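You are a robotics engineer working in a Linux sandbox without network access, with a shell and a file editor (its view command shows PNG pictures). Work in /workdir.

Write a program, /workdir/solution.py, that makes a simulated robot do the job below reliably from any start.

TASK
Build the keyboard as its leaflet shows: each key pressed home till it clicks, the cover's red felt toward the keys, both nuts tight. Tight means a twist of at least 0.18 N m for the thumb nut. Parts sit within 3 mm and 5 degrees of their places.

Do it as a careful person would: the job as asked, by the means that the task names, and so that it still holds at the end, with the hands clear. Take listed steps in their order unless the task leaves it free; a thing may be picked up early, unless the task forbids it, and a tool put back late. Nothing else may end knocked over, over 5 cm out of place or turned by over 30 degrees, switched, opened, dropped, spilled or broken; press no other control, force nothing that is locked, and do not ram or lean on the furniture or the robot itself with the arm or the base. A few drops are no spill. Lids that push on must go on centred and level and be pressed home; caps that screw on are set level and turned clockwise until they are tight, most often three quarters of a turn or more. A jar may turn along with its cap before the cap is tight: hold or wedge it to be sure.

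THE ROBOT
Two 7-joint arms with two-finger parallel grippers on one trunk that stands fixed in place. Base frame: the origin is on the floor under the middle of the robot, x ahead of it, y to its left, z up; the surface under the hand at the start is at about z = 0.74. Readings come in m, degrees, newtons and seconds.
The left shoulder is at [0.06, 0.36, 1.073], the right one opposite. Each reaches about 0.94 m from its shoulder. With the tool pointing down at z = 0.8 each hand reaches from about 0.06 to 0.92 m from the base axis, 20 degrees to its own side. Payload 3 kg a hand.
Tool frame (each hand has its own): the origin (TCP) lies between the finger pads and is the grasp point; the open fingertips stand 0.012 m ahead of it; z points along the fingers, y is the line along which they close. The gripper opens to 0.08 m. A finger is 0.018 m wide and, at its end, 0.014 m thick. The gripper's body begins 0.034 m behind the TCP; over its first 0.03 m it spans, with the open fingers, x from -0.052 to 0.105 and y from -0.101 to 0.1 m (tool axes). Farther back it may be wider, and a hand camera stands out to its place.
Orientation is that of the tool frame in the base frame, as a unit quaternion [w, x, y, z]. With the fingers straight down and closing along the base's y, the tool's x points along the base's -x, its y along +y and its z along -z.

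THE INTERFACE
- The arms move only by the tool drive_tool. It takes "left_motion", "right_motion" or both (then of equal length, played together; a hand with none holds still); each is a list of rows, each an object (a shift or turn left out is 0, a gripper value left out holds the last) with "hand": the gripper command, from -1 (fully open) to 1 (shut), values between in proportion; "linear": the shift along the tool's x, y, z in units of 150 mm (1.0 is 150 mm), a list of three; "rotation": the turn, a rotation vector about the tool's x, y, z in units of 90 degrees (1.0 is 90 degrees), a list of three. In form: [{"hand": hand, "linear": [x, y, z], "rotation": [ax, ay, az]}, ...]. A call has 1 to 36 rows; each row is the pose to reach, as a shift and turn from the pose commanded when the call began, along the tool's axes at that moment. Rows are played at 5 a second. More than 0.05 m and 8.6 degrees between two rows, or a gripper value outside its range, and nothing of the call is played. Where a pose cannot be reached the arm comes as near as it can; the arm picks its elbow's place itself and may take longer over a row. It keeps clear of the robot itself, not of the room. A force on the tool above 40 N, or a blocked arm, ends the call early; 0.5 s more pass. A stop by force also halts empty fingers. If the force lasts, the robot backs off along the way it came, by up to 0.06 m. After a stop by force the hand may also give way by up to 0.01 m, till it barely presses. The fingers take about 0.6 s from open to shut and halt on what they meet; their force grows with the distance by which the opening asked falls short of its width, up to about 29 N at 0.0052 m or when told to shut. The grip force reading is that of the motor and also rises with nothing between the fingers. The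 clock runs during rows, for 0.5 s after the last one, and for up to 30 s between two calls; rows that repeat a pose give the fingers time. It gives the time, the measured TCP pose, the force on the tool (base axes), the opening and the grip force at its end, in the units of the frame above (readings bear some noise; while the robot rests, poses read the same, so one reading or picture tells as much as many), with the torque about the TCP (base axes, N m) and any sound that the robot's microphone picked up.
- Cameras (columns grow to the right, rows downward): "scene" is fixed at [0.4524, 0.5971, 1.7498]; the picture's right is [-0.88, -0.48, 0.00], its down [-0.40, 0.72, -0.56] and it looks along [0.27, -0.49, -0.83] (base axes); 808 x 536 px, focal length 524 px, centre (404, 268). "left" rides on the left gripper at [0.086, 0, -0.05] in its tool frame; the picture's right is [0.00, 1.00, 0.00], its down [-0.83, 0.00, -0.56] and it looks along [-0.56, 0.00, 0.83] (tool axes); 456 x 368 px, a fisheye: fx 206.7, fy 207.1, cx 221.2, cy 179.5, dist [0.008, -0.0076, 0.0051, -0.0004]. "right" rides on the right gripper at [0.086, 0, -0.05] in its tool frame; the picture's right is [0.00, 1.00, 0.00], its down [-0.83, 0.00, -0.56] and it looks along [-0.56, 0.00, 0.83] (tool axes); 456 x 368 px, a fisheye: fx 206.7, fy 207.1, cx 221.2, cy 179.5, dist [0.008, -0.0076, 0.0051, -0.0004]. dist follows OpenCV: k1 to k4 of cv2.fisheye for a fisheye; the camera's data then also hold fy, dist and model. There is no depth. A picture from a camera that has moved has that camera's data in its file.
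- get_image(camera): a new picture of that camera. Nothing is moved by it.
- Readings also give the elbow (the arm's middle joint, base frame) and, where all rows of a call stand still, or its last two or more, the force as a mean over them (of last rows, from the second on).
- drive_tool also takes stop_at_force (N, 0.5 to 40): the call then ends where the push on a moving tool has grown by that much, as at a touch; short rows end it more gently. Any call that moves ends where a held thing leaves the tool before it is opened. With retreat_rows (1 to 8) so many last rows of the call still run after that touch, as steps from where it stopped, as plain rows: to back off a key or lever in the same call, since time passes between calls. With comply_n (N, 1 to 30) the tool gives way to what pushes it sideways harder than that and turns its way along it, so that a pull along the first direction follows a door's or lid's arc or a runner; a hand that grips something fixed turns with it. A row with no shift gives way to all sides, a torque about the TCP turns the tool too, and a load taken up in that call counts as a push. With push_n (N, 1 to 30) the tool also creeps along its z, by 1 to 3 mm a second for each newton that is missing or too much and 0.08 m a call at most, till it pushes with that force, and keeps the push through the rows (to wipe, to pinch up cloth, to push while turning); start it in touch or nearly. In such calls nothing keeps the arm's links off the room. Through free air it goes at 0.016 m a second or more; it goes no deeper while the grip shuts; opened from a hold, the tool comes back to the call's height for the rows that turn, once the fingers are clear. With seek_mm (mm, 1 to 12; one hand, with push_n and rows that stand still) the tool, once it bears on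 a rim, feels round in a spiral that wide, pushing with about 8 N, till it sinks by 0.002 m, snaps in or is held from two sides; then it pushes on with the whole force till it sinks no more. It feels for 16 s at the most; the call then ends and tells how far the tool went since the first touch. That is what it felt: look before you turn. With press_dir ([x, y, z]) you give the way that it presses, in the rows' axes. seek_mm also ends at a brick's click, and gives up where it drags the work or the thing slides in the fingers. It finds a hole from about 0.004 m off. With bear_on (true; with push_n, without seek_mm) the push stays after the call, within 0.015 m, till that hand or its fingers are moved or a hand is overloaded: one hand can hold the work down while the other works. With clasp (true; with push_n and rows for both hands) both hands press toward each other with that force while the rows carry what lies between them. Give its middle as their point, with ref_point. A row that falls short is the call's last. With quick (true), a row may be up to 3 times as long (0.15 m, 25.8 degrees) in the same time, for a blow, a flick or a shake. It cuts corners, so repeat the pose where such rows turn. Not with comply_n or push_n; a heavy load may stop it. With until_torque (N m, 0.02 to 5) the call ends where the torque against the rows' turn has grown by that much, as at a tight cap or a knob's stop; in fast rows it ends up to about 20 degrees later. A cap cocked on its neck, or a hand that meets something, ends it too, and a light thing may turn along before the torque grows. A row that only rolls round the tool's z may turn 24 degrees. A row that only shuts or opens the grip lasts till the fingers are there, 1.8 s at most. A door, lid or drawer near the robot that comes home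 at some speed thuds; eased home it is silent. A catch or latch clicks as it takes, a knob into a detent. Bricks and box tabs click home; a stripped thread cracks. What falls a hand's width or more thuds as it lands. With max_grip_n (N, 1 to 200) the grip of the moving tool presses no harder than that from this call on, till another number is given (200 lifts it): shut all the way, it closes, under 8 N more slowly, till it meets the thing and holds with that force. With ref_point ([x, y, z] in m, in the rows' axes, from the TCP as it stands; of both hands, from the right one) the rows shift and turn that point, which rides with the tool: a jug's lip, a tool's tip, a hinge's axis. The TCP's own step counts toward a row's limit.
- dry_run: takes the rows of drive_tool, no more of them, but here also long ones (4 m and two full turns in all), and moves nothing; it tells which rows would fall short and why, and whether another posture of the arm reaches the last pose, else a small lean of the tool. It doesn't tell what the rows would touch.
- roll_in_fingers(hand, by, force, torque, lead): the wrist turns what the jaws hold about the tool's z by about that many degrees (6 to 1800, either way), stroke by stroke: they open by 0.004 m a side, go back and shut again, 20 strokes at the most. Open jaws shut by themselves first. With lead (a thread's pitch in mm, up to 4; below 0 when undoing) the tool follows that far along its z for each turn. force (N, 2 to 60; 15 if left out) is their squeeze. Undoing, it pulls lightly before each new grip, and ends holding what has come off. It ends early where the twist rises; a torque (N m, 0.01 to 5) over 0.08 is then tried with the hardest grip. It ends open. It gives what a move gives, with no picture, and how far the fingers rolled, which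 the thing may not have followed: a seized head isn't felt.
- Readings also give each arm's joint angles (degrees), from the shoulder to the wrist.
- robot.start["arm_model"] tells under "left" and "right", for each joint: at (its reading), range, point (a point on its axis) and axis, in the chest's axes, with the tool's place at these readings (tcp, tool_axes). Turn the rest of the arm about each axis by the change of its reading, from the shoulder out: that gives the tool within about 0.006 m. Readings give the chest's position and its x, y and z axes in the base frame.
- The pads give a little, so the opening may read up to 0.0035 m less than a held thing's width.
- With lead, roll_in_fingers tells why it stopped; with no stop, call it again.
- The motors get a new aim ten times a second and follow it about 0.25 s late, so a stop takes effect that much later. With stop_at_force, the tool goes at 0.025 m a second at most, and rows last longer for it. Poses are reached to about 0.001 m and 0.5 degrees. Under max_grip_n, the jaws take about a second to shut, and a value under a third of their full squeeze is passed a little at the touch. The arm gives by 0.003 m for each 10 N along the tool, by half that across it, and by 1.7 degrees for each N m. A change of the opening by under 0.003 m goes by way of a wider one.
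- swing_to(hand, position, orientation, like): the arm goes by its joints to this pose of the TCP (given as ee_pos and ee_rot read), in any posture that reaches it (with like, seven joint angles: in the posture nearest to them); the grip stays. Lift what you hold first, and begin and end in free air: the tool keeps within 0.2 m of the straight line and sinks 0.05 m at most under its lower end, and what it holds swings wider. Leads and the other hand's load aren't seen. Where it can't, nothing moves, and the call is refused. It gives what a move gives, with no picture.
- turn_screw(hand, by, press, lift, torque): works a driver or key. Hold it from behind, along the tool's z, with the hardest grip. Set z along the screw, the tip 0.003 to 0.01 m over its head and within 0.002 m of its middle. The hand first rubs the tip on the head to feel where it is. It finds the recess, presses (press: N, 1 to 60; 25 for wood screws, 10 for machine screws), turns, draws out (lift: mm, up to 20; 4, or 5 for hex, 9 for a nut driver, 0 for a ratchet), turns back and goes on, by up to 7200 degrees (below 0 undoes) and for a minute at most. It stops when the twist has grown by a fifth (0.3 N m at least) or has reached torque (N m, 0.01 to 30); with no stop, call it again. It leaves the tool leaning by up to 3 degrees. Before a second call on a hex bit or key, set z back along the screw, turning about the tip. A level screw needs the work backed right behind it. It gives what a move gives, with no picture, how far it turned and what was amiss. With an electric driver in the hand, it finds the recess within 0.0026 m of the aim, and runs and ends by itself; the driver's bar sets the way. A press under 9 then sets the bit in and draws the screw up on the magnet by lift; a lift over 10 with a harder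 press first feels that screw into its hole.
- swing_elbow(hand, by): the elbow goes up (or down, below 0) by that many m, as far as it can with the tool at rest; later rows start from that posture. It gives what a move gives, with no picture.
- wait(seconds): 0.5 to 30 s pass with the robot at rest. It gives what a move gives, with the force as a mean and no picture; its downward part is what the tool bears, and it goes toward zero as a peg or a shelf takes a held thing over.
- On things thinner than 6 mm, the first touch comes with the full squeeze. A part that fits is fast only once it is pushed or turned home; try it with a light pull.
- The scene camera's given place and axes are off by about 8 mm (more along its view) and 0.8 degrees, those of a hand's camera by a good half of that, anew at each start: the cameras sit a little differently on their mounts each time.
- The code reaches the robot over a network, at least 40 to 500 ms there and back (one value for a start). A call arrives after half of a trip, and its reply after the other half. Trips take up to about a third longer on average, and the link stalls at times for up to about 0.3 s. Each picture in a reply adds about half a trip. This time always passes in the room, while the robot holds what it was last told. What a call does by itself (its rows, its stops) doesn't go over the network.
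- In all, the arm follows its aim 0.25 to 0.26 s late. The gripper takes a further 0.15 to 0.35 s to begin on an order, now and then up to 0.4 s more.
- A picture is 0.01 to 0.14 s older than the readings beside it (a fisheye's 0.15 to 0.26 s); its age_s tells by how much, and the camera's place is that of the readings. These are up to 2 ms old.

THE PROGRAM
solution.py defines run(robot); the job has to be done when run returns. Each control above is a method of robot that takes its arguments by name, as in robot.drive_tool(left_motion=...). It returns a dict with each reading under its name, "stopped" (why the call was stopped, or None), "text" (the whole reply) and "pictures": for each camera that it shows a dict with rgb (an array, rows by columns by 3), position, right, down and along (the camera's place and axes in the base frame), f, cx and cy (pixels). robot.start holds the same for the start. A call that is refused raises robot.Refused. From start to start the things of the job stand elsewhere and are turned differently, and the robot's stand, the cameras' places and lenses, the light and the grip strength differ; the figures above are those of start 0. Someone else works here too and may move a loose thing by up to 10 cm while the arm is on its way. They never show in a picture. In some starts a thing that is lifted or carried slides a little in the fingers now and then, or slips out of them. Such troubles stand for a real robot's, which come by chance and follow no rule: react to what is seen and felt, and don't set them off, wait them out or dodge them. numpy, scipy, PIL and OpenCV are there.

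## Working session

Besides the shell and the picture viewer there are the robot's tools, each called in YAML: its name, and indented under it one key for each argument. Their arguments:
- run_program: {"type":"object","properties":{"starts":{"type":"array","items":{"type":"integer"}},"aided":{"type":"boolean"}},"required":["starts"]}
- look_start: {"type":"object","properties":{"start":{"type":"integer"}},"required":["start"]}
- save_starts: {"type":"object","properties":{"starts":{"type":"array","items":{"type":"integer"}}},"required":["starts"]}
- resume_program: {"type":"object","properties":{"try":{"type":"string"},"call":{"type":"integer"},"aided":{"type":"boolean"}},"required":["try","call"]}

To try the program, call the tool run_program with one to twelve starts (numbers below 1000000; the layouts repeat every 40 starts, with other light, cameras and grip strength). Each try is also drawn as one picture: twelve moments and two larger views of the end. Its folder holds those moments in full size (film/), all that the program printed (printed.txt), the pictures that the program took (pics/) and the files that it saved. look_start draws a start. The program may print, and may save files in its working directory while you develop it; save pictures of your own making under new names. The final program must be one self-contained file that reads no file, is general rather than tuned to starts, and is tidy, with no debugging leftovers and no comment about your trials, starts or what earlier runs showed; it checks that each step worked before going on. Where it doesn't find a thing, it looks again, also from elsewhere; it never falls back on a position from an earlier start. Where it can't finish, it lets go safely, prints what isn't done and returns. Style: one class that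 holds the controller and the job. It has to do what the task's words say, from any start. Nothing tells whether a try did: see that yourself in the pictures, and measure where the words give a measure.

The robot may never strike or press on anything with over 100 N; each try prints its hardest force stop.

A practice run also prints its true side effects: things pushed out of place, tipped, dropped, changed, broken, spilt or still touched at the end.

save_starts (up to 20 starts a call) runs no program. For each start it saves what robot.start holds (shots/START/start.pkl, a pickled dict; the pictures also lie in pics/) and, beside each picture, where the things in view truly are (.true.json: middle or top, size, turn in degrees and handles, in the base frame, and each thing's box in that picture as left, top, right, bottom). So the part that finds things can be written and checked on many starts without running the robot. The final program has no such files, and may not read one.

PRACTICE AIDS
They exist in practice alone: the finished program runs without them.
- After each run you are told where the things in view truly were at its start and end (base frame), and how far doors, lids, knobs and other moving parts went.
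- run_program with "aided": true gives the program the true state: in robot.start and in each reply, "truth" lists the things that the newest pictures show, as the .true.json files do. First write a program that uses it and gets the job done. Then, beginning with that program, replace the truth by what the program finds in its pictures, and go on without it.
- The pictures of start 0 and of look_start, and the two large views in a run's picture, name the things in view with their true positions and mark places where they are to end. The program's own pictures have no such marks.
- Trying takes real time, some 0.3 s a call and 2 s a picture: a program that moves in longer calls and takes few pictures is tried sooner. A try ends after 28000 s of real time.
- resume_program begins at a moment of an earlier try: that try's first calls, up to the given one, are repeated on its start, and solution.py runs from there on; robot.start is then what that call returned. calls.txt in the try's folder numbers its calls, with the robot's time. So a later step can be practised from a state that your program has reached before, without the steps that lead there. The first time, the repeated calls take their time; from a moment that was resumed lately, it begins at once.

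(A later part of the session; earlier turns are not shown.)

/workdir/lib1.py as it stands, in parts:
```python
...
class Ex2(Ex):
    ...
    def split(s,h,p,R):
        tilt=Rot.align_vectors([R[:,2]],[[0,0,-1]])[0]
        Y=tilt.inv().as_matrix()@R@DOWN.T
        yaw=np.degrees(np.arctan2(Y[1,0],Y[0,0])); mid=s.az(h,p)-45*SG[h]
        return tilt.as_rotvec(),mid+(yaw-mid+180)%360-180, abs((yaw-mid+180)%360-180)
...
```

run_program:
  starts: [52,71,60,62,64,66,69,72,73,74,76,78]

```text
start 52: the program ran to its end; ended at 2579 s after 1460 calls; force stops 0; side effects: none; picture: runs/025_start52/film.png
truly, at the start (base frame, m): hinge cover middle [0.655, -0.32, 0.757], turned -88.0 degrees; white piano key middle [0.745, 0.372, 0.75], turned 13.0 degrees; white piano key middle [0.543, 0.153, 0.761], turned -94.0 degrees; white piano key middle [0.735, 0.279, 0.761], turned 116.0 degrees; white piano key middle [0.498, -0.083, 0.761], turned -30.0 degrees; white piano key middle [0.605, 0.386, 0.756], turned -26.0 degrees; white piano key middle [0.75, 0.183, 0.761], turned -88.0 degrees; white piano key middle [0.802, 0.006, 0.761], turned -2.0 degrees; white piano key middle [0.575, 0.269, 0.761], turned 125.0 degrees; black piano key middle [0.737, -0.283, 0.767], turned 76.0 degrees; black piano key middle [0.797, -0.158, 0.767], turned -39.0 degrees; black piano key middle [0.832, -0.427, 0.767], turned -165.0 degrees; black piano key middle [0.504, -0.393, 0.767], turned 104.0 degrees; black piano key middle [0.782, -0.456, 0.763], turned 21.0 degrees; thumb nut middle [0.716, -0.343, 0.758], turned 127.0 degrees; thumb nut middle [0.591, -0.231, 0.758], turned -136.0 degrees
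truly, at the end (base frame, m): hinge cover middle [0.695, -0.074, 0.79], turned -91.0 degrees; white piano key middle [0.625, -0.061, 0.775], turned -91.0 degrees; white piano key middle [0.626, -0.014, 0.775], turned -92.0 degrees; white piano key middle [0.623, -0.131, 0.775], turned -91.0 degrees; white piano key middle [0.626, 0.01, 0.775], turned -91.0 degrees; white piano key middle [0.624, -0.108, 0.775], turned -91.0 degrees; white piano key middle [0.624, -0.084, 0.775], turned -92.0 degrees; white piano key middle [0.625, -0.037, 0.775], turned -91.0 degrees; white piano key middle [0.623, -0.155, 0.775], turned -91.0 degrees; black piano key middle [0.646, -0.073, 0.781], turned -91.0 degrees; black piano key middle [0.647, -0.002, 0.781], turned -91.0 degrees; black piano key middle [0.647, -0.026, 0.781], turned -91.0 degrees; black piano key middle [0.645, -0.12, 0.781], turned -92.0 degrees; black piano key middle [0.645, -0.096, 0.781], turned -91.0 degrees; thumb nut middle [0.701, -0.144, 0.801], turned 25.0 degrees; thumb nut middle [0.704, -0.004, 0.801], turned -147.0 degrees
Setback: the fingers did not get the left-notch key squarely
Setback: the fingers did not get the left-notch key squarely
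Setback: the right-notch key is no longer where it was
Setback: a both-notch key is not where it was
Setback: the left arm fell short
Setback: the no-notch key does not click this way round
Setback: a black key is not where it was
Setback: the hand touched something on its way to the black key

start 71: the program ran to its end; ended at 1891 s after 1064 calls; force stops 0; side effects: none; picture: runs/025_start71/film.png
truly, at the start (base frame, m): hinge cover middle [0.705, -0.22, 0.757], turned -88.0 degrees; white piano key middle [0.8, 0.339, 0.761], turned -92.0 degrees; white piano key middle [0.524, 0.236, 0.75], turned 88.0 degrees; white piano key middle [0.647, 0.496, 0.749], turned -89.0 degrees; white piano key middle [0.645, 0.227, 0.761], turned -93.0 degrees; white piano key middle [0.661, 0.415, 0.761], turned 109.0 degrees; white piano key middle [0.8, 0.283, 0.761], turned -88.0 degrees; white piano key middle [0.828, 0.42, 0.761], turned -38.0 degrees; white piano key middle [0.551, 0.049, 0.761], turned 8.0 degrees; black piano key middle [0.792, -0.398, 0.755], turned -105.0 degrees; black piano key middle [0.533, -0.116, 0.763], turned 67.0 degrees; black piano key middle [0.881, -0.27, 0.767], turned -3.0 degrees; black piano key middle [0.868, 0.016, 0.767], turned 7.0 degrees; black piano key middle [0.81, -0.31, 0.767], turned -88.0 degrees; thumb nut middle [0.566, -0.328, 0.758], turned -36.0 degrees; thumb nut middle [0.616, -0.148, 0.758], turned 105.0 degrees
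truly, at the end (base frame, m): hinge cover middle [0.746, 0.029, 0.79], turned -91.0 degrees; white piano key middle [0.676, 0.04, 0.775], turned -90.0 degrees; white piano key middle [0.676, 0.087, 0.775], turned -90.0 degrees; white piano key middle [0.675, -0.03, 0.775], turned -91.0 degrees; white piano key middle [0.676, 0.111, 0.775], turned -91.0 degrees; white piano key middle [0.675, -0.007, 0.775], turned -91.0 degrees; white piano key middle [0.675, 0.017, 0.775], turned -90.0 degrees; white piano key middle [0.676, 0.064, 0.775], turned -90.0 degrees; white piano key middle [0.675, -0.054, 0.775], turned -90.0 degrees; black piano key middle [0.697, 0.005, 0.781], turned -91.0 degrees; black piano key middle [0.697, 0.099, 0.781], turned -91.0 degrees; black piano key middle [0.697, -0.019, 0.781], turned -91.0 degrees; black piano key middle [0.697, 0.028, 0.781], turned -90.0 degrees; black piano key middle [0.697, 0.075, 0.781], turned -90.0 degrees; thumb nut middle [0.753, -0.042, 0.801], turned -30.0 degrees; thumb nut middle [0.754, 0.098, 0.801], turned 128.0 degrees
Setback: the hand touched something on its way to the black key

start 60: the program ran to its end; ended at 1760 s after 914 calls; force stops 0; side effects: none; picture: runs/025_start60/film.png
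truly, at the start (base frame, m): hinge cover middle [0.652, -0.386, 0.757], turned -105.0 degrees; white piano key middle [0.723, 0.391, 0.749], turned 118.0 degrees; white piano key middle [0.543, 0.173, 0.761], turned -84.0 degrees; white piano key middle [0.564, 0.262, 0.761], turned 59.0 degrees; white piano key middle [0.522, -0.102, 0.761], turned 13.0 degrees; white piano key middle [0.597, 0.379, 0.755], turned -51.0 degrees; white piano key middle [0.746, 0.217, 0.761], turned -2.0 degrees; white piano key middle [0.809, 0.05, 0.761], turned -31.0 degrees; white piano key middle [0.479, 0.084, 0.758], turned 123.0 degrees; black piano key middle [0.756, -0.493, 0.755], turned 89.0 degrees; black piano key middle [0.818, -0.198, 0.767], turned -84.0 degrees; black piano key middle [0.65, -0.217, 0.767], turned -95.0 degrees; black piano key middle [0.748, -0.247, 0.767], turned -69.0 degrees; black piano key middle [0.76, -0.41, 0.767], turned -88.0 degrees; thumb nut middle [0.45, -0.193, 0.746], turned -134.0 degrees; thumb nut middle [0.505, -0.294, 0.758], turned 60.0 degrees
truly, at the end (base frame, m): hinge cover middle [0.729, -0.071, 0.79], turned -91.0 degrees; white piano key middle [0.659, -0.058, 0.775], turned -90.0 degrees; white piano key middle [0.66, -0.011, 0.775], turned -90.0 degrees; white piano key middle [0.659, -0.035, 0.775], turned -91.0 degrees; white piano key middle [0.66, 0.012, 0.775], turned -91.0 degrees; white piano key middle [0.659, -0.105, 0.775], turned -91.0 degrees; white piano key middle [0.659, -0.082, 0.775], turned -91.0 degrees; white piano key middle [0.658, -0.129, 0.775], turned -91.0 degrees; white piano key middle [0.658, -0.152, 0.775], turned -91.0 degrees; black piano key middle [0.68, -0.094, 0.781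], turned -91.0 degrees; black piano key middle [0.68, -0.117, 0.781], turned -90.0 degrees; black piano key middle [0.681, 0.0, 0.781], turned -91.0 degrees; black piano key middle [0.681, -0.07, 0.781], turned -91.0 degrees; black piano key middle [0.681, -0.023, 0.781], turned -91.0 degrees; thumb nut middle [0.738, -0.001, 0.801], turned 47.0 degrees; thumb nut middle [0.736, -0.141, 0.801], turned 34.0 degrees
Setback: no free way for the left hand
Setback: the nut has been moved

start 62: the program ran to its end; ended at 2618 s after 1329 calls; force stops 0; side effects: none; picture: runs/025_start62/film.png
truly, at the start (base frame, m): hinge cover middle [0.655, -0.17, 0.757], turned -88.0 degrees; white piano key middle [0.797, 0.367, 0.761], turned 96.0 degrees; white piano key middle [0.475, 0.21, 0.75], turned 93.0 degrees; white piano key middle [0.584, 0.401, 0.761], turned 169.0 degrees; white piano key middle [0.474, 0.336, 0.757], turned 78.0 degrees; white piano key middle [0.659, 0.51, 0.75], turned 10.0 degrees; white piano key middle [0.602, 0.275, 0.761], turned -98.0 degrees; white piano key middle [0.781, 0.233, 0.761], turned 2.0 degrees; white piano key middle [0.81, 0.485, 0.761], turned -13.0 degrees; black piano key middle [0.485, 0.057, 0.755], turned 0.0 degrees; black piano key middle [0.803, -0.169, 0.767], turned -40.0 degrees; black piano key middle [0.806, 0.018, 0.767], turned 53.0 degrees; black piano key middle [0.819, -0.334, 0.755], turned 19.0 degrees; black piano key middle [0.592, -0.286, 0.767], turned 175.0 degrees; thumb nut middle [0.502, -0.031, 0.758], turned -162.0 degrees; thumb nut middle [0.723, -0.233, 0.758], turned -37.0 degrees
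truly, at the end (base frame, m): hinge cover middle [0.692, 0.079, 0.79], turned -90.0 degrees; white piano key middle [0.622, 0.091, 0.775], turned -90.0 degrees; white piano key middle [0.622, 0.067, 0.775], turned -90.0 degrees; white piano key middle [0.622, 0.02, 0.775], turned -90.0 degrees; white piano key middle [0.622, 0.161, 0.775], turned -90.0 degrees; white piano key middle [0.622, 0.044, 0.775], turned -90.0 degrees; white piano key middle [0.622, 0.138, 0.775], turned -90.0 degrees; white piano key middle [0.622, 0.114, 0.775], turned -90.0 degrees; white piano key middle [0.622, -0.003, 0.775], turned -90.0 degrees; black piano key middle [0.643, 0.15, 0.781], turned -90.0 degrees; black piano key middle [0.643, 0.032, 0.781], turned -90.0 degrees; black piano key middle [0.643, 0.079, 0.781], turned -90.0 degrees; black piano key middle [0.643, 0.056, 0.781], turned -90.0 degrees; black piano key middle [0.643, 0.126, 0.781], turned -90.0 degrees; thumb nut middle [0.7, 0.149, 0.801], turned 59.0 degrees; thumb nut middle [0.7, 0.009, 0.801], turned -43.0 degrees
Setback: the fingers did not get the left-notch key squarely
Setback: the fingers did not get the left-notch key squarely

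start 64: the program ran to its end; ended at 1814 s after 1087 calls; force stops 0; side effects: none; picture: runs/025_start64/film.png
truly, at the start (base frame, m): hinge cover middle [0.655, -0.32, 0.757], turned -88.0 degrees; white piano key middle [0.725, 0.196, 0.761], turned -89.0 degrees; white piano key middle [0.508, 0.018, 0.761], turned 75.0 degrees; white piano key middle [0.772, 0.384, 0.756], turned -6.0 degrees; white piano key middle [0.48, 0.15, 0.749], turned -178.0 degrees; white piano key middle [0.57, 0.365, 0.755], turned -90.0 degrees; white piano key middle [0.77, 0.289, 0.761], turned -99.0 degrees; white piano key middle [0.799, 0.121, 0.761], turned -76.0 degrees; white piano key middle [0.587, 0.191, 0.761], turned -104.0 degrees; black piano key middle [0.746, -0.407, 0.767], turned 42.0 degrees; black piano key middle [0.775, -0.488, 0.755], turned 52.0 degrees; black piano key middle [0.513, -0.275, 0.767], turned -161.0 degrees; black piano key middle [0.623, -0.474, 0.755], turned -93.0 degrees; black piano key middle [0.538, -0.395, 0.767], turned -98.0 degrees; thumb nut middle [0.58, -0.318, 0.758], turned 39.0 degrees; thumb nut middle [0.522, -0.184, 0.758], turned -50.0 degrees
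truly, at the end (base frame, m): hinge cover middle [0.733, -0.071, 0.79], turned -89.0 degrees; white piano key middle [0.662, 0.011, 0.775], turned -89.0 degrees; white piano key middle [0.662, -0.012, 0.775], turned -90.0 degrees; white piano key middle [0.663, -0.13, 0.775], turned -89.0 degrees; white piano key middle [0.663, -0.059, 0.775], turned -89.0 degrees; white piano key middle [0.663, -0.106, 0.775], turned -89.0 degrees; white piano key middle [0.663, -0.083, 0.775], turned -89.0 degrees; white piano key middle [0.662, -0.036, 0.775], turned -89.0 degrees; white piano key middle [0.664, -0.153, 0.775], turned -89.0 degrees; black piano key middle [0.684, -0.071, 0.781], turned -89.0 degrees; black piano key middle [0.684, -0.094, 0.781], turned -89.0 degrees; black piano key middle [0.683, 0.0, 0.781], turned -90.0 degrees; black piano key middle [0.684, -0.024, 0.781], turned -90.0 degrees; black piano key middle [0.685, -0.118, 0.781], turned -89.0 degrees; thumb nut middle [0.742, -0.14, 0.801], turned -68.0 degrees; thumb nut middle [0.74, 0.0, 0.801], turned 150.0 degrees
Setback: the no-notch key does not click this way round
Setback: the left-notch key has been moved

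start 66: the program ran to its end; ended at 1705 s after 892 calls; force stops 0; side effects: none; picture: runs/025_start66/film.png
truly, at the start (base frame, m): hinge cover middle [0.478, -0.062, 0.754], turned -49.0 degrees; white piano key middle [0.75, 0.339, 0.761], turned -92.0 degrees; white piano key middle [0.542, 0.284, 0.761], turned -103.0 degrees; white piano key middle [0.624, 0.47, 0.757], turned 139.0 degrees; white piano key middle [0.547, 0.187, 0.761], turned -155.0 degrees; white piano key middle [0.498, 0.457, 0.757], turned 54.0 degrees; white piano key middle [0.793, 0.293, 0.761], turned 88.0 degrees; white piano key middle [0.818, 0.088, 0.761], turned 178.0 degrees; white piano key middle [0.595, 0.339, 0.761], turned -92.0 degrees; black piano key middle [0.504, -0.21, 0.767], turned -53.0 degrees; black piano key middle [0.624, -0.357, 0.746], turned -91.0 degrees; black piano key middle [0.561, -0.285, 0.767], turned -89.0 degrees; black piano key middle [0.618, -0.201, 0.767], turned -146.0 degrees; black piano key middle [0.802, -0.199, 0.767], turned 63.0 degrees; thumb nut middle [0.772, -0.134, 0.758], turned -45.0 degrees; thumb nut middle [0.721, -0.243, 0.758], turned 115.0 degrees
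truly, at the end (base frame, m): hinge cover middle [0.478, -0.062, 0.754], turned -50.0 degrees; white piano key middle [0.626, 0.04, 0.775], turned -90.0 degrees; white piano key middle [0.625, 0.087, 0.775], turned -90.0 degrees; white piano key middle [0.626, 0.063, 0.775], turned -90.0 degrees; white piano key middle [0.625, 0.11, 0.775], turned -89.0 degrees; white piano key middle [0.626, -0.007, 0.775], turned -90.0 degrees; white piano key middle [0.626, 0.016, 0.775], turned -90.0 degrees; white piano key middle [0.874, -0.009, 0.756], turned 145.0 degrees; white piano key middle [0.626, -0.054, 0.775], turned -89.0 degrees; black piano key middle [0.504, -0.21, 0.767], turned -53.0 degrees; black piano key middle [0.624, -0.357, 0.746], turned -91.0 degrees; black piano key middle [0.561, -0.285, 0.767], turned -89.0 degrees; black piano key middle [0.618, -0.201, 0.767], turned -146.0 degrees; black piano key middle [0.802, -0.199, 0.767], turned 63.0 degrees; thumb nut middle [0.772, -0.134, 0.758], turned -45.0 degrees; thumb nut middle [0.721, -0.243, 0.758], turned 115.0 degrees
-notch key is no longer where it was
Setback: the left-notch key is no longer where it was
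Setback: the left-notch key is no longer where it was
Setback: the left-notch key is no longer where it was
Setback: the left-notch key is no longer where it was
Setback: the left-notch key is no longer where it was
Setback: the left-notch key is no longer where it was
Setback: the left-notch key is no longer where it was
Setback: the left-notch key is no longer where it was
Setback: the left-notch key is no longer where it was
Setback: the left-notch key is no longer where it was
Setback: the left-notch key is no longer where it was
Setback: the left-notch key is no longer where it was
Setback: the left-notch key is no longer where it was
Setback: the left-notch key is no longer where it was
Setback: the left-notch key is no longer where it was
Setback: the left-notch key is no longer where it was
Setback: the left-notch key is no longer where it was
Setback: the left-notch key is no longer where it was
Setback: the left-notch key is no longer where it was
Setback: the left-notch key is no longer where it was
Setback: the left-notch key is no longer where it was
Setback: the left-notch key is no longer where it was
Setback: the left-notch key is no longer where it was
Setback: the left-notch key is no longer where it was
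Setback: the left-notch key is no longer where it was
Setback: the left-notch key is no longer where it was
Setback: the no-notch key does not click this way round
Setback: the left-notch key is no longer where it was
Setback: the left-notch key is no longer where it was
Setback: the left-notch key is no longer where it was
Setback: the left-notch key is no longer where it was
Setback: the right-notch key is no longer where it was
Setback: the left-notch key is no longer where it was
Setback: the left-notch key is no longer where it was
Setback: the left-notch key is no longer where it was
Setback: the left-notch key is no longer where it was
Setback: the left-notch key is no longer where it was
Setback: the left-notch key is no longer where it was
Setback: the left-notch key is no longer where it was
Setback: the left-notch key is no longer where it was
Setback: the left-notch key is no longer where it was
Setback: the left-notch key is no longer where it was
Setback: the left-notch key is no longer where it was
Stopped: gave up on the left-notch key. Not done: left-notch key, black key, black key, black key, black key, black key, cover, nut, nut.

start 69: the program ran to its end; ended at 2471 s after 1576 calls; force stops 0; side effects: none; picture: runs/025_start69/film.png
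truly, at the start (base frame, m): hinge cover middle [0.824, -0.17, 0.757], turned 24.0 degrees; white piano key middle [0.858, 0.358, 0.761], turned -125.0 degrees; white piano key middle [0.618, 0.355, 0.761], turned -2.0 degrees; white piano key middle [0.662, 0.426, 0.761], turned -5.0 degrees; white piano key middle [0.778, 0.479, 0.749], turned -91.0 degrees; white piano key middle [0.697, 0.274, 0.761], turned -158.0 degrees; white piano key middle [0.85, 0.283, 0.761], turned -88.0 degrees; white piano key middle [0.827, 0.234, 0.761], turned -102.0 degrees; white piano key middle [0.587, 0.039, 0.758], turned 27.0 degrees; black piano key middle [0.665, -0.111, 0.767], turned 77.0 degrees; black piano key middle [0.8, -0.381, 0.755], turned -163.0 degrees; black piano key middle [0.871, -0.386, 0.755], turned 14.0 degrees; black piano key middle [0.605, -0.198, 0.767], turned -21.0 degrees; black piano key middle [0.676, -0.183, 0.767], turned -45.0 degrees; thumb nut middle [0.73, -0.271, 0.758], turned -42.0 degrees; thumb nut middle [0.699, -0.323, 0.758], turned 27.0 degrees
truly, at the end (base frame, m): hinge cover middle [0.83, 0.025, 0.79], turned -90.0 degrees; white piano key middle [0.761, 0.108, 0.775], turned -90.0 degrees; white piano key middle [0.76, -0.009, 0.775], turned -91.0 degrees; white piano key middle [0.759, -0.033, 0.775], turned -91.0 degrees; white piano key middle [0.76, 0.038, 0.775], turned -91.0 degrees; white piano key middle [0.76, 0.014, 0.775], turned -91.0 degrees; white piano key middle [0.761, 0.085, 0.775], turned -91.0 degrees; white piano key middle [0.76, 0.061, 0.775], turned -90.0 degrees; white piano key middle [0.759, -0.056, 0.775], turned -90.0 degrees; black piano key middle [0.782, 0.096, 0.781], turned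 -90.0 degrees; black piano key middle [0.782, 0.073, 0.781], turned -91.0 degrees; black piano key middle [0.781, 0.002, 0.781], turned -91.0 degrees; black piano key middle [0.781, -0.021, 0.781], turned -91.0 degrees; black piano key middle [0.781, 0.026, 0.781], turned -91.0 degrees; thumb nut middle [0.839, 0.095, 0.801], turned -7.0 degrees; thumb nut middle [0.837, -0.045, 0.801], turned 36.0 degrees
Setback: the no-notch key left the fingers
Setback: the left arm was stopped on its way
Setback: the no-notch key does not click this way round
Setback: the nut left the fingers
Setback: the nut has been moved

start 72: the program ran to its end; ended at 1663 s after 980 calls; force stops 0; side effects: none; picture: runs/025_start72/film.png
truly, at the start (base frame, m): hinge cover middle [0.521, 0.043, 0.757], turned -75.0 degrees; white piano key middle [0.734, 0.419, 0.761], turned -66.0 degrees; white piano key middle [0.595, 0.333, 0.761], turned -88.0 degrees; white piano key middle [0.562, 0.466, 0.761], turned -102.0 degrees; white piano key middle [0.595, 0.277, 0.761], turned -93.0 degrees; white piano key middle [0.517, 0.233, 0.761], turned -86.0 degrees; white piano key middle [0.75, 0.333, 0.761], turned -88.0 degrees; white piano key middle [0.788, 0.29, 0.761], turned -93.0 degrees; white piano key middle [0.588, 0.377, 0.761], turned 95.0 degrees; black piano key middle [0.758, -0.341, 0.755], turned 73.0 degrees; black piano key middle [0.728, -0.098, 0.767], turned 105.0 degrees; black piano key middle [0.562, -0.281, 0.767], turned 38.0 degrees; black piano key middle [0.577, -0.201, 0.767], turned 69.0 degrees; black piano key middle [0.637, -0.312, 0.762], turned 47.0 degrees; thumb nut middle [0.546, -0.094, 0.758], turned 131.0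 degrees; thumb nut middle [0.455, -0.119, 0.746], turned -108.0 degrees
truly, at the end (base frame, m): hinge cover middle [0.73, 0.079, 0.79], turned -90.0 degrees; white piano key middle [0.66, 0.09, 0.775], turned -90.0 degrees; white piano key middle [0.66, 0.067, 0.775], turned -90.0 degrees; white piano key middle [0.66, 0.02, 0.775], turned -90.0 degrees; white piano key middle [0.66, 0.161, 0.775], turned -90.0 degrees; white piano key middle [0.66, 0.137, 0.775], turned -90.0 degrees; white piano key middle [0.66, 0.043, 0.775], turned -89.0 degrees; white piano key middle [0.66, 0.114, 0.775], turned -90.0 degrees; white piano key middle [0.66, -0.004, 0.775], turned -90.0 degrees; black piano key middle [0.682, 0.055, 0.781], turned -90.0 degrees; black piano key middle [0.682, 0.149, 0.781], turned -90.0 degrees; black piano key middle [0.682, 0.032, 0.781], turned -90.0 degrees; black piano key middle [0.682, 0.079, 0.781], turned -90.0 degrees; black piano key middle [0.682, 0.126, 0.781], turned -89.0 degrees; thumb nut middle [0.738, 0.149, 0.801], turned 118.0 degrees; thumb nut middle [0.738, 0.009, 0.801], turned 101.0 degrees

start 73: the program ran to its end; ended at 1599 s after 960 calls; force stops 0; side effects: none; picture: runs/025_start73/film.png
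truly, at the start (base frame, m): hinge cover middle [0.481, -0.285, 0.755], turned -179.0 degrees; white piano key middle [0.75, 0.239, 0.761], turned -92.0 degrees; white piano key middle [0.595, 0.183, 0.761], turned -88.0 degrees; white piano key middle [0.527, 0.262, 0.761], turned -41.0 degrees; white piano key middle [0.595, 0.127, 0.761], turned -93.0 degrees; white piano key middle [0.573, 0.387, 0.749], turned -55.0 degrees; white piano key middle [0.699, 0.403, 0.749], turned 42.0 degrees; white piano key middle [0.75, 0.127, 0.761], turned -93.0 degrees; white piano key middle [0.521, 0.002, 0.761], turned 79.0 degrees; black piano key middle [0.489, -0.155, 0.764], turned 88.0 degrees; black piano key middle [0.796, -0.147, 0.767], turned 155.0 degrees; black piano key middle [0.661, -0.323, 0.767], turned 56.0 degrees; black piano key middle [0.667, -0.393, 0.767], turned 90.0 degrees; black piano key middle [0.639, -0.482, 0.746], turned -46.0 degrees; thumb nut middle [0.511, -0.086, 0.758], turned -43.0 degrees; thumb nut middle [0.686, -0.256, 0.758], turned 101.0 degrees
truly, at the end (base frame, m): hinge cover middle [0.731, -0.071, 0.79], turned -90.0 degrees; white piano key middle [0.661, -0.059, 0.775], turned -90.0 degrees; white piano key middle [0.661, -0.012, 0.775], turned -90.0 degrees; white piano key middle [0.661, -0.129, 0.775], turned -90.0 degrees; white piano key middle [0.661, 0.012, 0.775], turned -90.0 degrees; white piano key middle [0.661, -0.082, 0.775], turned -90.0 degrees; white piano key middle [0.661, -0.106, 0.775], turned -90.0 degrees; white piano key middle [0.661, -0.035, 0.775], turned -90.0 degrees; white piano key middle [0.662, -0.153, 0.775], turned -90.0 degrees; black piano key middle [0.683, -0.071, 0.781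], turned -90.0 degrees; black piano key middle [0.682, 0.0, 0.781], turned -90.0 degrees; black piano key middle [0.683, -0.118, 0.781], turned -90.0 degrees; black piano key middle [0.683, -0.024, 0.781], turned -90.0 degrees; black piano key middle [0.683, -0.094, 0.781], turned -89.0 degrees; thumb nut middle [0.739, 0.0, 0.801], turned -40.0 degrees; thumb nut middle [0.739, -0.14, 0.801], turned 98.0 degrees
Setback: the no-notch key does not click this way round

start 74: the program ran to its end; ended at 2143 s after 1135 calls; force stops 0; side effects: none; picture: runs/025_start74/film.png
truly, at the start (base frame, m): hinge cover middle [0.648, -0.445, 0.756], turned 16.0 degrees; white piano key middle [0.891, 0.192, 0.761], turned -69.0 degrees; white piano key middle [0.604, 0.097, 0.762], turned -105.0 degrees; white piano key middle [0.667, 0.353, 0.759], turned 167.0 degrees; white piano key middle [0.571, -0.029, 0.757], turned -65.0 degrees; white piano key middle [0.85, 0.295, 0.761], turned -87.0 degrees; white piano key middle [0.797, 0.359, 0.749], turned 96.0 degrees; white piano key middle [0.85, 0.127, 0.761], turned -93.0 degrees; white piano key middle [0.732, 0.268, 0.761], turned -163.0 degrees; black piano key middle [0.773, -0.275, 0.767], turned 56.0 degrees; black piano key middle [0.606, -0.263, 0.767], turned 117.0 degrees; black piano key middle [0.917, -0.175, 0.767], turned 56.0 degrees; black piano key middle [0.856, -0.456, 0.755], turned 78.0 degrees; black piano key middle [0.83, -0.387, 0.767], turned -4.0 degrees; thumb nut middle [0.631, -0.115, 0.758], turned 7.0 degrees; thumb nut middle [0.791, -0.559, 0.746], turned -123.0 degrees
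truly, at the end (base frame, m): hinge cover middle [0.813, -0.076, 0.79], turned -91.0 degrees; white piano key middle [0.743, -0.062, 0.775], turned -92.0 degrees; white piano key middle [0.744, -0.015, 0.775], turned -92.0 degrees; white piano key middle [0.741, -0.133, 0.775], turned -92.0 degrees; white piano key middle [0.745, 0.008, 0.775], turned -91.0 degrees; white piano key middle [0.742, -0.086, 0.775], turned -92.0 degrees; white piano key middle [0.742, -0.109, 0.775], turned -91.0 degrees; white piano key middle [0.744, -0.039, 0.775], turned -91.0 degrees; white piano key middle [0.741, -0.156, 0.775], turned -92.0 degrees; black piano key middle [0.766, -0.004, 0.781], turned -91.0 degrees; black piano key middle [0.763, -0.121, 0.781], turned -92.0 degrees; black piano key middle [0.764, -0.074, 0.781], turned -91.0 degrees; black piano key middle [0.764, -0.098, 0.781], turned -92.0 degrees; black piano key middle [0.765, -0.027, 0.781], turned -91.0 degrees; thumb nut middle [0.822, -0.006, 0.801], turned -96.0 degrees; thumb nut middle [0.819, -0.146, 0.801], turned -88.0 degrees
Setback: the no-notch key does not click this way round

start 76: the program ran to its end; ended at 1882 s after 1032 calls; force stops 0; side effects: none; picture: runs/025_start76/film.png
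truly, at the start (base frame, m): hinge cover middle [0.632, -0.373, 0.757], turned -83.0 degrees; white piano key middle [0.735, 0.242, 0.761], turned 100.0 degrees; white piano key middle [0.509, 0.399, 0.759], turned 142.0 degrees; white piano key middle [0.661, 0.446, 0.755], turned 24.0 degrees; white piano key middle [0.593, 0.31, 0.761], turned -85.0 degrees; white piano key middle [0.798, 0.397, 0.761], turned -47.0 degrees; white piano key middle [0.465, 0.233, 0.749], turned 18.0 degrees; white piano key middle [0.75, 0.177, 0.761], turned -93.0 degrees; white piano key middle [0.501, 0.09, 0.761], turned -24.0 degrees; black piano key middle [0.812, -0.132, 0.767], turned -102.0 degrees; black piano key middle [0.553, -0.118, 0.767], turned -160.0 degrees; black piano key middle [0.746, -0.424, 0.755], turned -89.0 degrees; black piano key middle [0.57, -0.22, 0.767], turned 170.0 degrees; black piano key middle [0.669, -0.234, 0.767], turned -92.0 degrees; thumb nut middle [0.506, -0.337, 0.758], turned -9.0 degrees; thumb nut middle [0.788, -0.345, 0.758], turned -13.0 degrees
truly, at the end (base frame, m): hinge cover middle [0.731, -0.02, 0.79], turned -90.0 degrees; white piano key middle [0.66, 0.062, 0.775], turned -89.0 degrees; white piano key middle [0.661, -0.056, 0.775], turned -90.0 degrees; white piano key middle [0.661, -0.079, 0.775], turned -90.0 degrees; white piano key middle [0.661, -0.009, 0.775], turned -89.0 degrees; white piano key middle [0.661, -0.032, 0.775], turned -90.0 degrees; white piano key middle [0.66, 0.038, 0.775], turned -90.0 degrees; white piano key middle [0.66, 0.015, 0.775], turned -90.0 degrees; white piano key middle [0.661, -0.103, 0.775], turned -90.0 degrees; black piano key middle [0.682, -0.02, 0.781], turned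 -90.0 degrees; black piano key middle [0.682, 0.05, 0.781], turned -90.0 degrees; black piano key middle [0.682, -0.044, 0.781], turned -90.0 degrees; black piano key middle [0.682, 0.027, 0.781], turned -90.0 degrees; black piano key middle [0.682, -0.067, 0.781], turned -90.0 degrees; thumb nut middle [0.739, -0.09, 0.801], turned -9.0 degrees; thumb nut middle [0.738, 0.05, 0.801], turned 23.0 degrees
Setback: the black key does not go into its place
Setback: the nut left the fingers

start 78: the program ran to its end; ended at 1869 s after 1110 calls; force stops 0; side effects: none; picture: runs/025_start78/film.png
truly, at the start (base frame, m): hinge cover middle [0.581, -0.379, 0.757], turned 26.0 degrees; white piano key middle [0.745, 0.348, 0.749], turned 62.0 degrees; white piano key middle [0.596, 0.319, 0.755], turned -61.0 degrees; white piano key middle [0.595, 0.245, 0.761], turned -87.0 degrees; white piano key middle [0.595, 0.077, 0.761], turned -93.0 degrees; white piano key middle [0.75, 0.245, 0.761], turned -87.0 degrees; white piano key middle [0.75, 0.133, 0.761], turned -88.0 degrees; white piano key middle [0.799, -0.178, 0.761], turned 179.0 degrees; white piano key middle [0.562, 0.187, 0.761], turned 74.0 degrees; black piano key middle [0.506, -0.228, 0.767], turned -167.0 degrees; black piano key middle [0.737, -0.44, 0.767], turned -43.0 degrees; black piano key middle [0.558, -0.193, 0.767], turned 16.0 degrees; black piano key middle [0.593, -0.53, 0.746], turned -71.0 degrees; black piano key middle [0.801, -0.504, 0.755], turned -96.0 degrees; thumb nut middle [0.701, -0.564, 0.746], turned 121.0 degrees; thumb nut middle [0.715, -0.323, 0.758], turned -42.0 degrees
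truly, at the end (base frame, m): hinge cover middle [0.697, -0.122, 0.79], turned -89.0 degrees; white piano key middle [0.627, -0.111, 0.775], turned -89.0 degrees; white piano key middle [0.627, -0.158, 0.775], turned -89.0 degrees; white piano key middle [0.627, -0.182, 0.775], turned -89.0 degrees; white piano key middle [0.626, -0.041, 0.775], turned -89.0 degrees; white piano key middle [0.627, -0.135, 0.775], turned -89.0 degrees; white piano key middle [0.626, -0.064, 0.775], turned -89.0 degrees; white piano key middle [0.626, -0.088, 0.775], turned -89.0 degrees; white piano key middle [0.627, -0.205, 0.775], turned -90.0 degrees; black piano key middle [0.647, -0.052, 0.781], turned -89.0 degrees; black piano key middle [0.649, -0.17, 0.781], turned -89.0 degrees; black piano key middle [0.648, -0.123, 0.781], turned -89.0 degrees; black piano key middle [0.648, -0.076, 0.781], turned -89.0 degrees; black piano key middle [0.648, -0.146, 0.781], turned -90.0 degrees; thumb nut middle [0.705, -0.192, 0.801], turned 138.0 degrees; thumb nut middle [0.704, -0.052, 0.801], turned -39.0 degrees
Setback: the no-notch key does not click this way round
Setback: a black key is not where it was
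```

```bash
cd /workdir; ls runs/025_start66 runs/025_start66/film; uniq -c runs/025_start66/printed.txt | cut -c1-120; ls runs/025_start66/pics | grep png | sort -n | tr '\n' ' ' | sed 's/.png//g; s/_left/l/g; s/_right/r/g' | cut -c1-900; python3 -c "
from PIL import Image; import glob
for f in sorted(glob.glob('runs/025_start66/film/*'))[-3:]: print(f,Image.open(f).size)
print(Image.open('runs/025_start66/film.png').size)"
```

```text
runs/025_start66:
calls.txt
film
film.png
pics
printed.txt
solution.py

runs/025_start66/film:
00_0s.png
01_41s.png
02_90s.png
03_163s.png
04_270s.png
05_378s.png
06_590s.png
07_815s.png
08_1011s.png
09_1185s.png
10_1461s.png
11_1705s.png
      1 Setback: the fingers did not get the left-notch key squarely
      1 Setback: no way to get at the left-notch key
     54 Setback: the left-notch key is no longer where it was
      1 Setback: the no-notch key does not click this way round
      4 Setback: the left-notch key is no longer where it was
      1 Setback: the right-notch key is no longer where it was
     11 Setback: the left-notch key is no longer where it was
      1 Stopped: gave up on the left-notch key. Not done: left-notch key, black key, black key, black key, black key, bl
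000l 000r 000_scene 002l 004r 010l 015l 020l 027r 032r 037r 044l 048l 053l 058l 063l 067l 074r 078r 083r 088r 093r 097r 103l 108l 114r 119r 124r 128r 135l 143l 149l 154l 159l 167l 170l 180l 188l 201l 205l 210l 217l 223l 235l 242l 246l 258l 262l 265l 277l 281l 287r 296r 301r 305r 310l 315l 322l 325l 340l 344l 349l 356l 361l 378r 389r 393r 397r 403r 410l 414l 418l 426l 430l 441l 445l 449l 456l 460l 476r 480r 484r 488r 492r 497r 501r 505r 509r 513r 517r 522r 526r 530r 534r 538r 542r 547r 551r 555r 559r 563r 567r 571r 578l 582l 586l 593l 598l 614l 618l 622l 626l 630l 635l 639l 643l 647l 651l 655l 659l 663l 668l 672l 676l 680l 684l 688l 692l 696l 701l 705l 709l 713l 721l 727l 743r 747r 751r 755r 759r 763r 770l 775l 779l 785l 790l 795l 808l 813l 817l 823l 829l 849l 853l 859r 869r 874r 891r 895r 899r 904r 908r 912r 916r 920r 924r 928r 932r 936r 940r 944r 948r 952r 
runs/025_start66/film/09_1185s.png (640, 400)
runs/025_start66/film/10_1461s.png (640, 400)
runs/025_start66/film/11_1705s.png (640, 400)
(1280, 1000)
```

View /workdir/runs/025_start66/film.png

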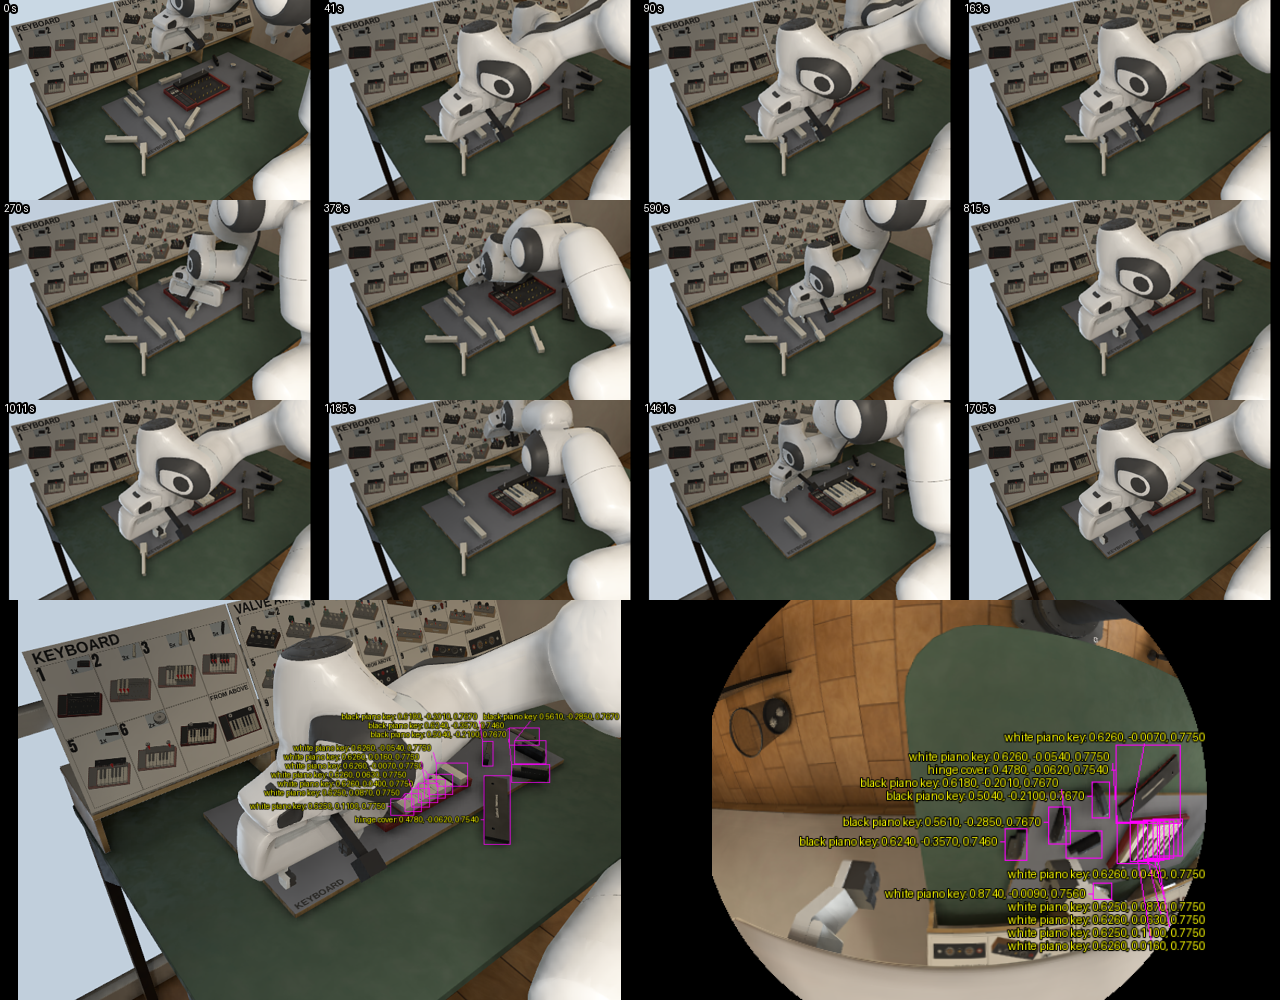

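```bash
cd /workdir; cat > mos.py <<'EOF'
import sys,glob,cv2,numpy as np
r=sys.argv[1]; ims=[]
for n in sys.argv[2].split(','):
    im=cv2.imread(glob.glob(f'runs/{r}/pics/{int(n):03d}_*.png')[0]); im=cv2.resize(im,(380,307)); cv2.putText(im,n,(5,20),0,.7,(0,255,255),2); ims.append(im)
while len(ims)%4: ims.append(ims[0]*0)
cv2.imwrite('v/a.png',np.vstack([np.hstack(ims[i:i+4]) for i in range(0,len(ims),4)]))
EOF
python3 mos.py 025_start66 205,210,217,223,235,242,246,258,262,265,277,281,287,296,301,305; cat runs/025_start66/pics/246_left.json; sed -n '170,290p' runs/025_start66/calls.txt | awk '{printf "%s:%s:%s ",$1,$2,substr($4,1,3)}'
```

```text
{"position": [0.8385, 0.1626, 0.9234], "right": [0.002, -1.0, -0.0065], "down": [-0.973, -0.0004, -0.2311], "along": [0.2311, 0.0068, -0.9729], "f": 206.7, "cx": 221.2, "cy": 179.5, "fy": 207.1, "dist": [0.008, -0.0076, 0.0051, -0.0004], "model": "fisheye", "age_s": 0.203}170:330.6:get 171:331.2:dry 172:333.0:dri 173:334.3:wai 174:334.7:get 175:335.8:dry 176:338.2:dri 177:339.6:wai 178:339.9:get 179:340.6:dry 180:342.4:dri 181:345.4:dri 182:348.5:dri 183:350.3:dri 184:351.6:wai 185:351.9:get 186:358.7:dri 187:363.2:dri 188:365.1:dri 189:366.4:wai 190:366.8:get 191:368.9:dri 192:370.2:dri 193:374.2:dri 194:376.4:dri 195:377.9:dri 196:379.7:dri 197:380.2:dry 198:382.1:dri 199:383.9:dri 200:385.3:wai 201:385.6:get 202:386.2:dry 203:388.1:dri 204:391.1:dri 205:394.1:dri 206:396.0:dri 207:397.3:wai 208:397.6:get 209:403.9:dri 210:405.2:wai 211:405.6:get 212:407.8:dri 213:409.0:dri 214:413.1:dri 215:416.7:dri 216:418.1:dri 217:420.0:dri 218:420.4:dry 219:422.9:dri 220:424.7:dri 221:426.0:wai 222:426.4:get 223:426.9:dry 224:429.0:dri 225:430.3:wai 226:430.6:get 227:441.3:dri 228:442.6:wai 229:443.0:get 230:445.2:dri 231:449.2:dri 232:450.4:dri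 233:454.1:dri 234:455.5:dri 235:457.4:dri 236:457.9:dry 237:459.9:dri 238:461.6:dri 239:462.9:wai 240:463.2:get 241:463.8:dry 242:465.6:dri 243:467.0:wai 244:467.3:get 245:474.7:dri 246:477.7:dri 247:482.1:dri 248:483.5:wai 249:483.8:get 250:485.1:dri 251:489.2:dri 252:491.4:dri 253:492.9:dri 254:494.7:dri 255:495.2:dry 256:497.0:dri 257:498.3:wai 258:498.6:get 259:499.3:dry 260:501.2:dri 261:502.5:wai 262:502.9:get 263:510.7:dry 264:514.1:dri 265:515.5:wai 266:515.8:get 267:520.6:dri 268:520.9:dry 269:524.6:dri 270:525.9:wai 271:526.3:get 272:527.5:dry 273:530.7:dri 274:532.0:wai 275:532.4:get 276:534.5:dri 277:538.6:dri 278:539.8:dri 279:541.3:dri 280:543.1:dri 281:544.5:wai 282:544.8:get 283:548.0:dri 284:549.3:wai 285:549.6:get 286:551.3:dri 287:553.8:dri 288:558.4:dri 289:559.8:dri 290:561.7:dri 
```

View /workdir/v/a.png

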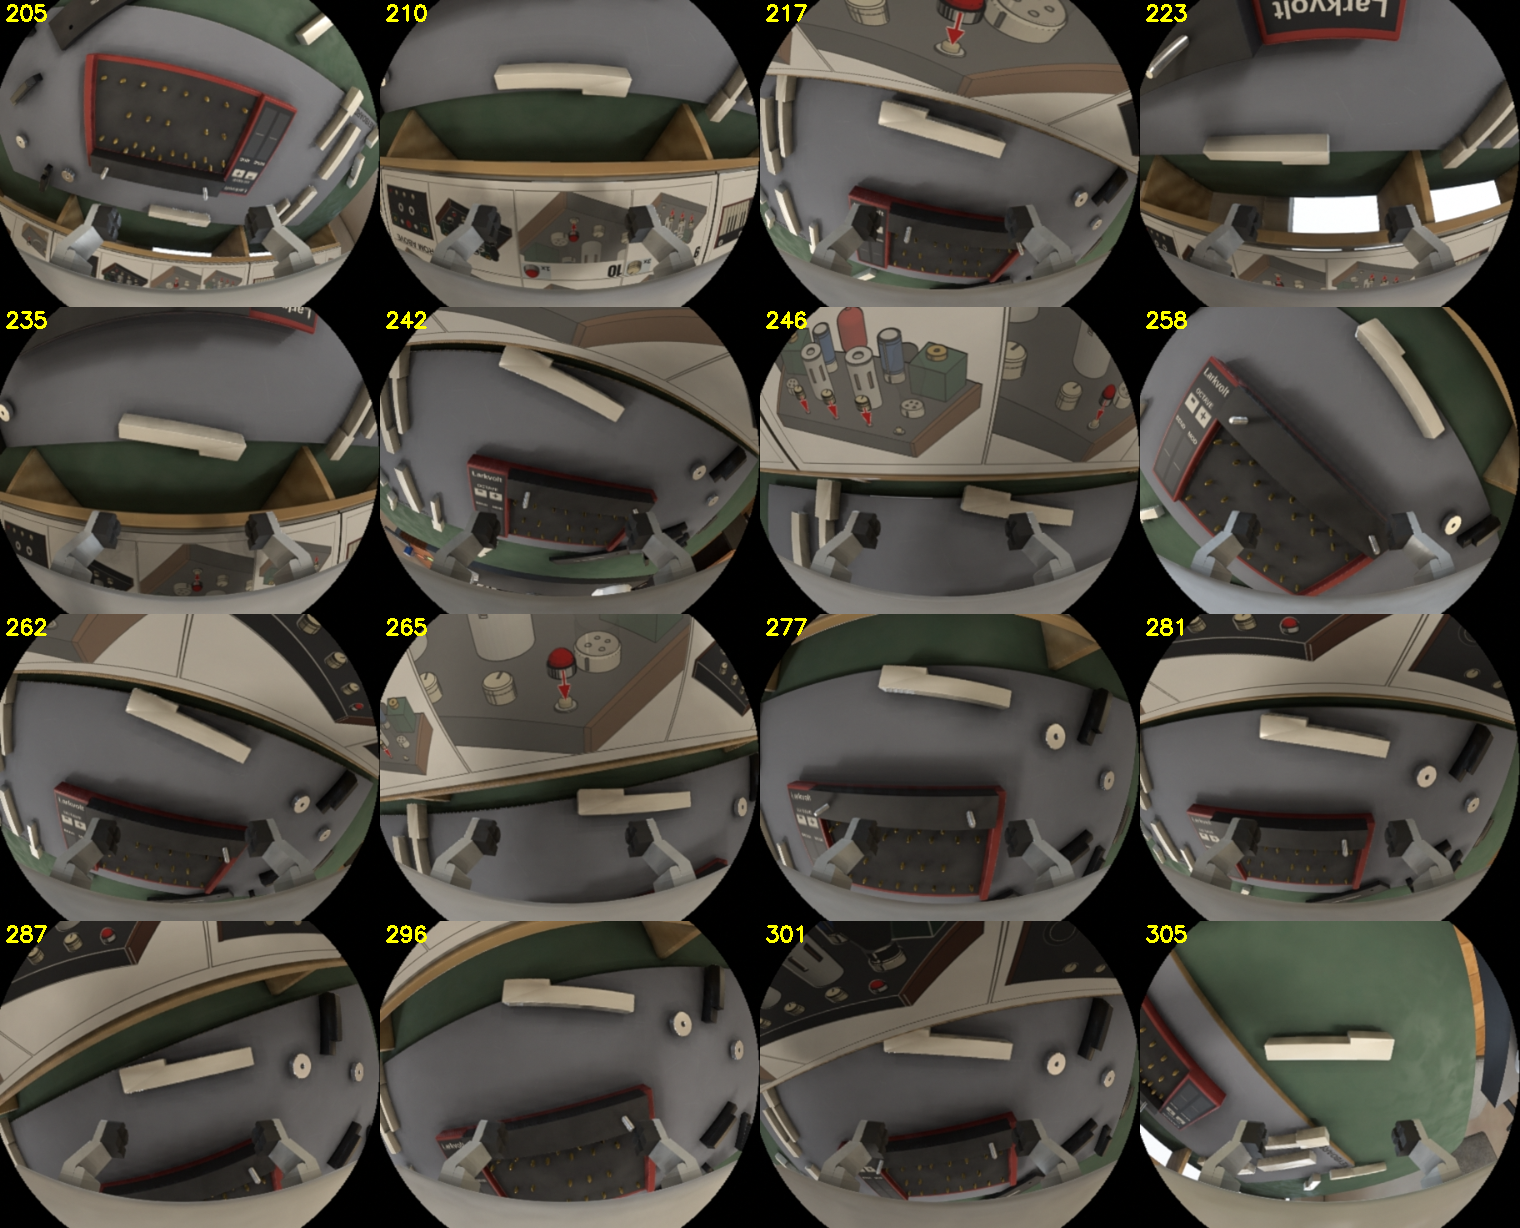

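```bash
cd /workdir; python3 mos.py 025_start66 310,315,322,378,389,393,397,403,476,480,484,488,492,497,501,505
```

```text
(no output)
```

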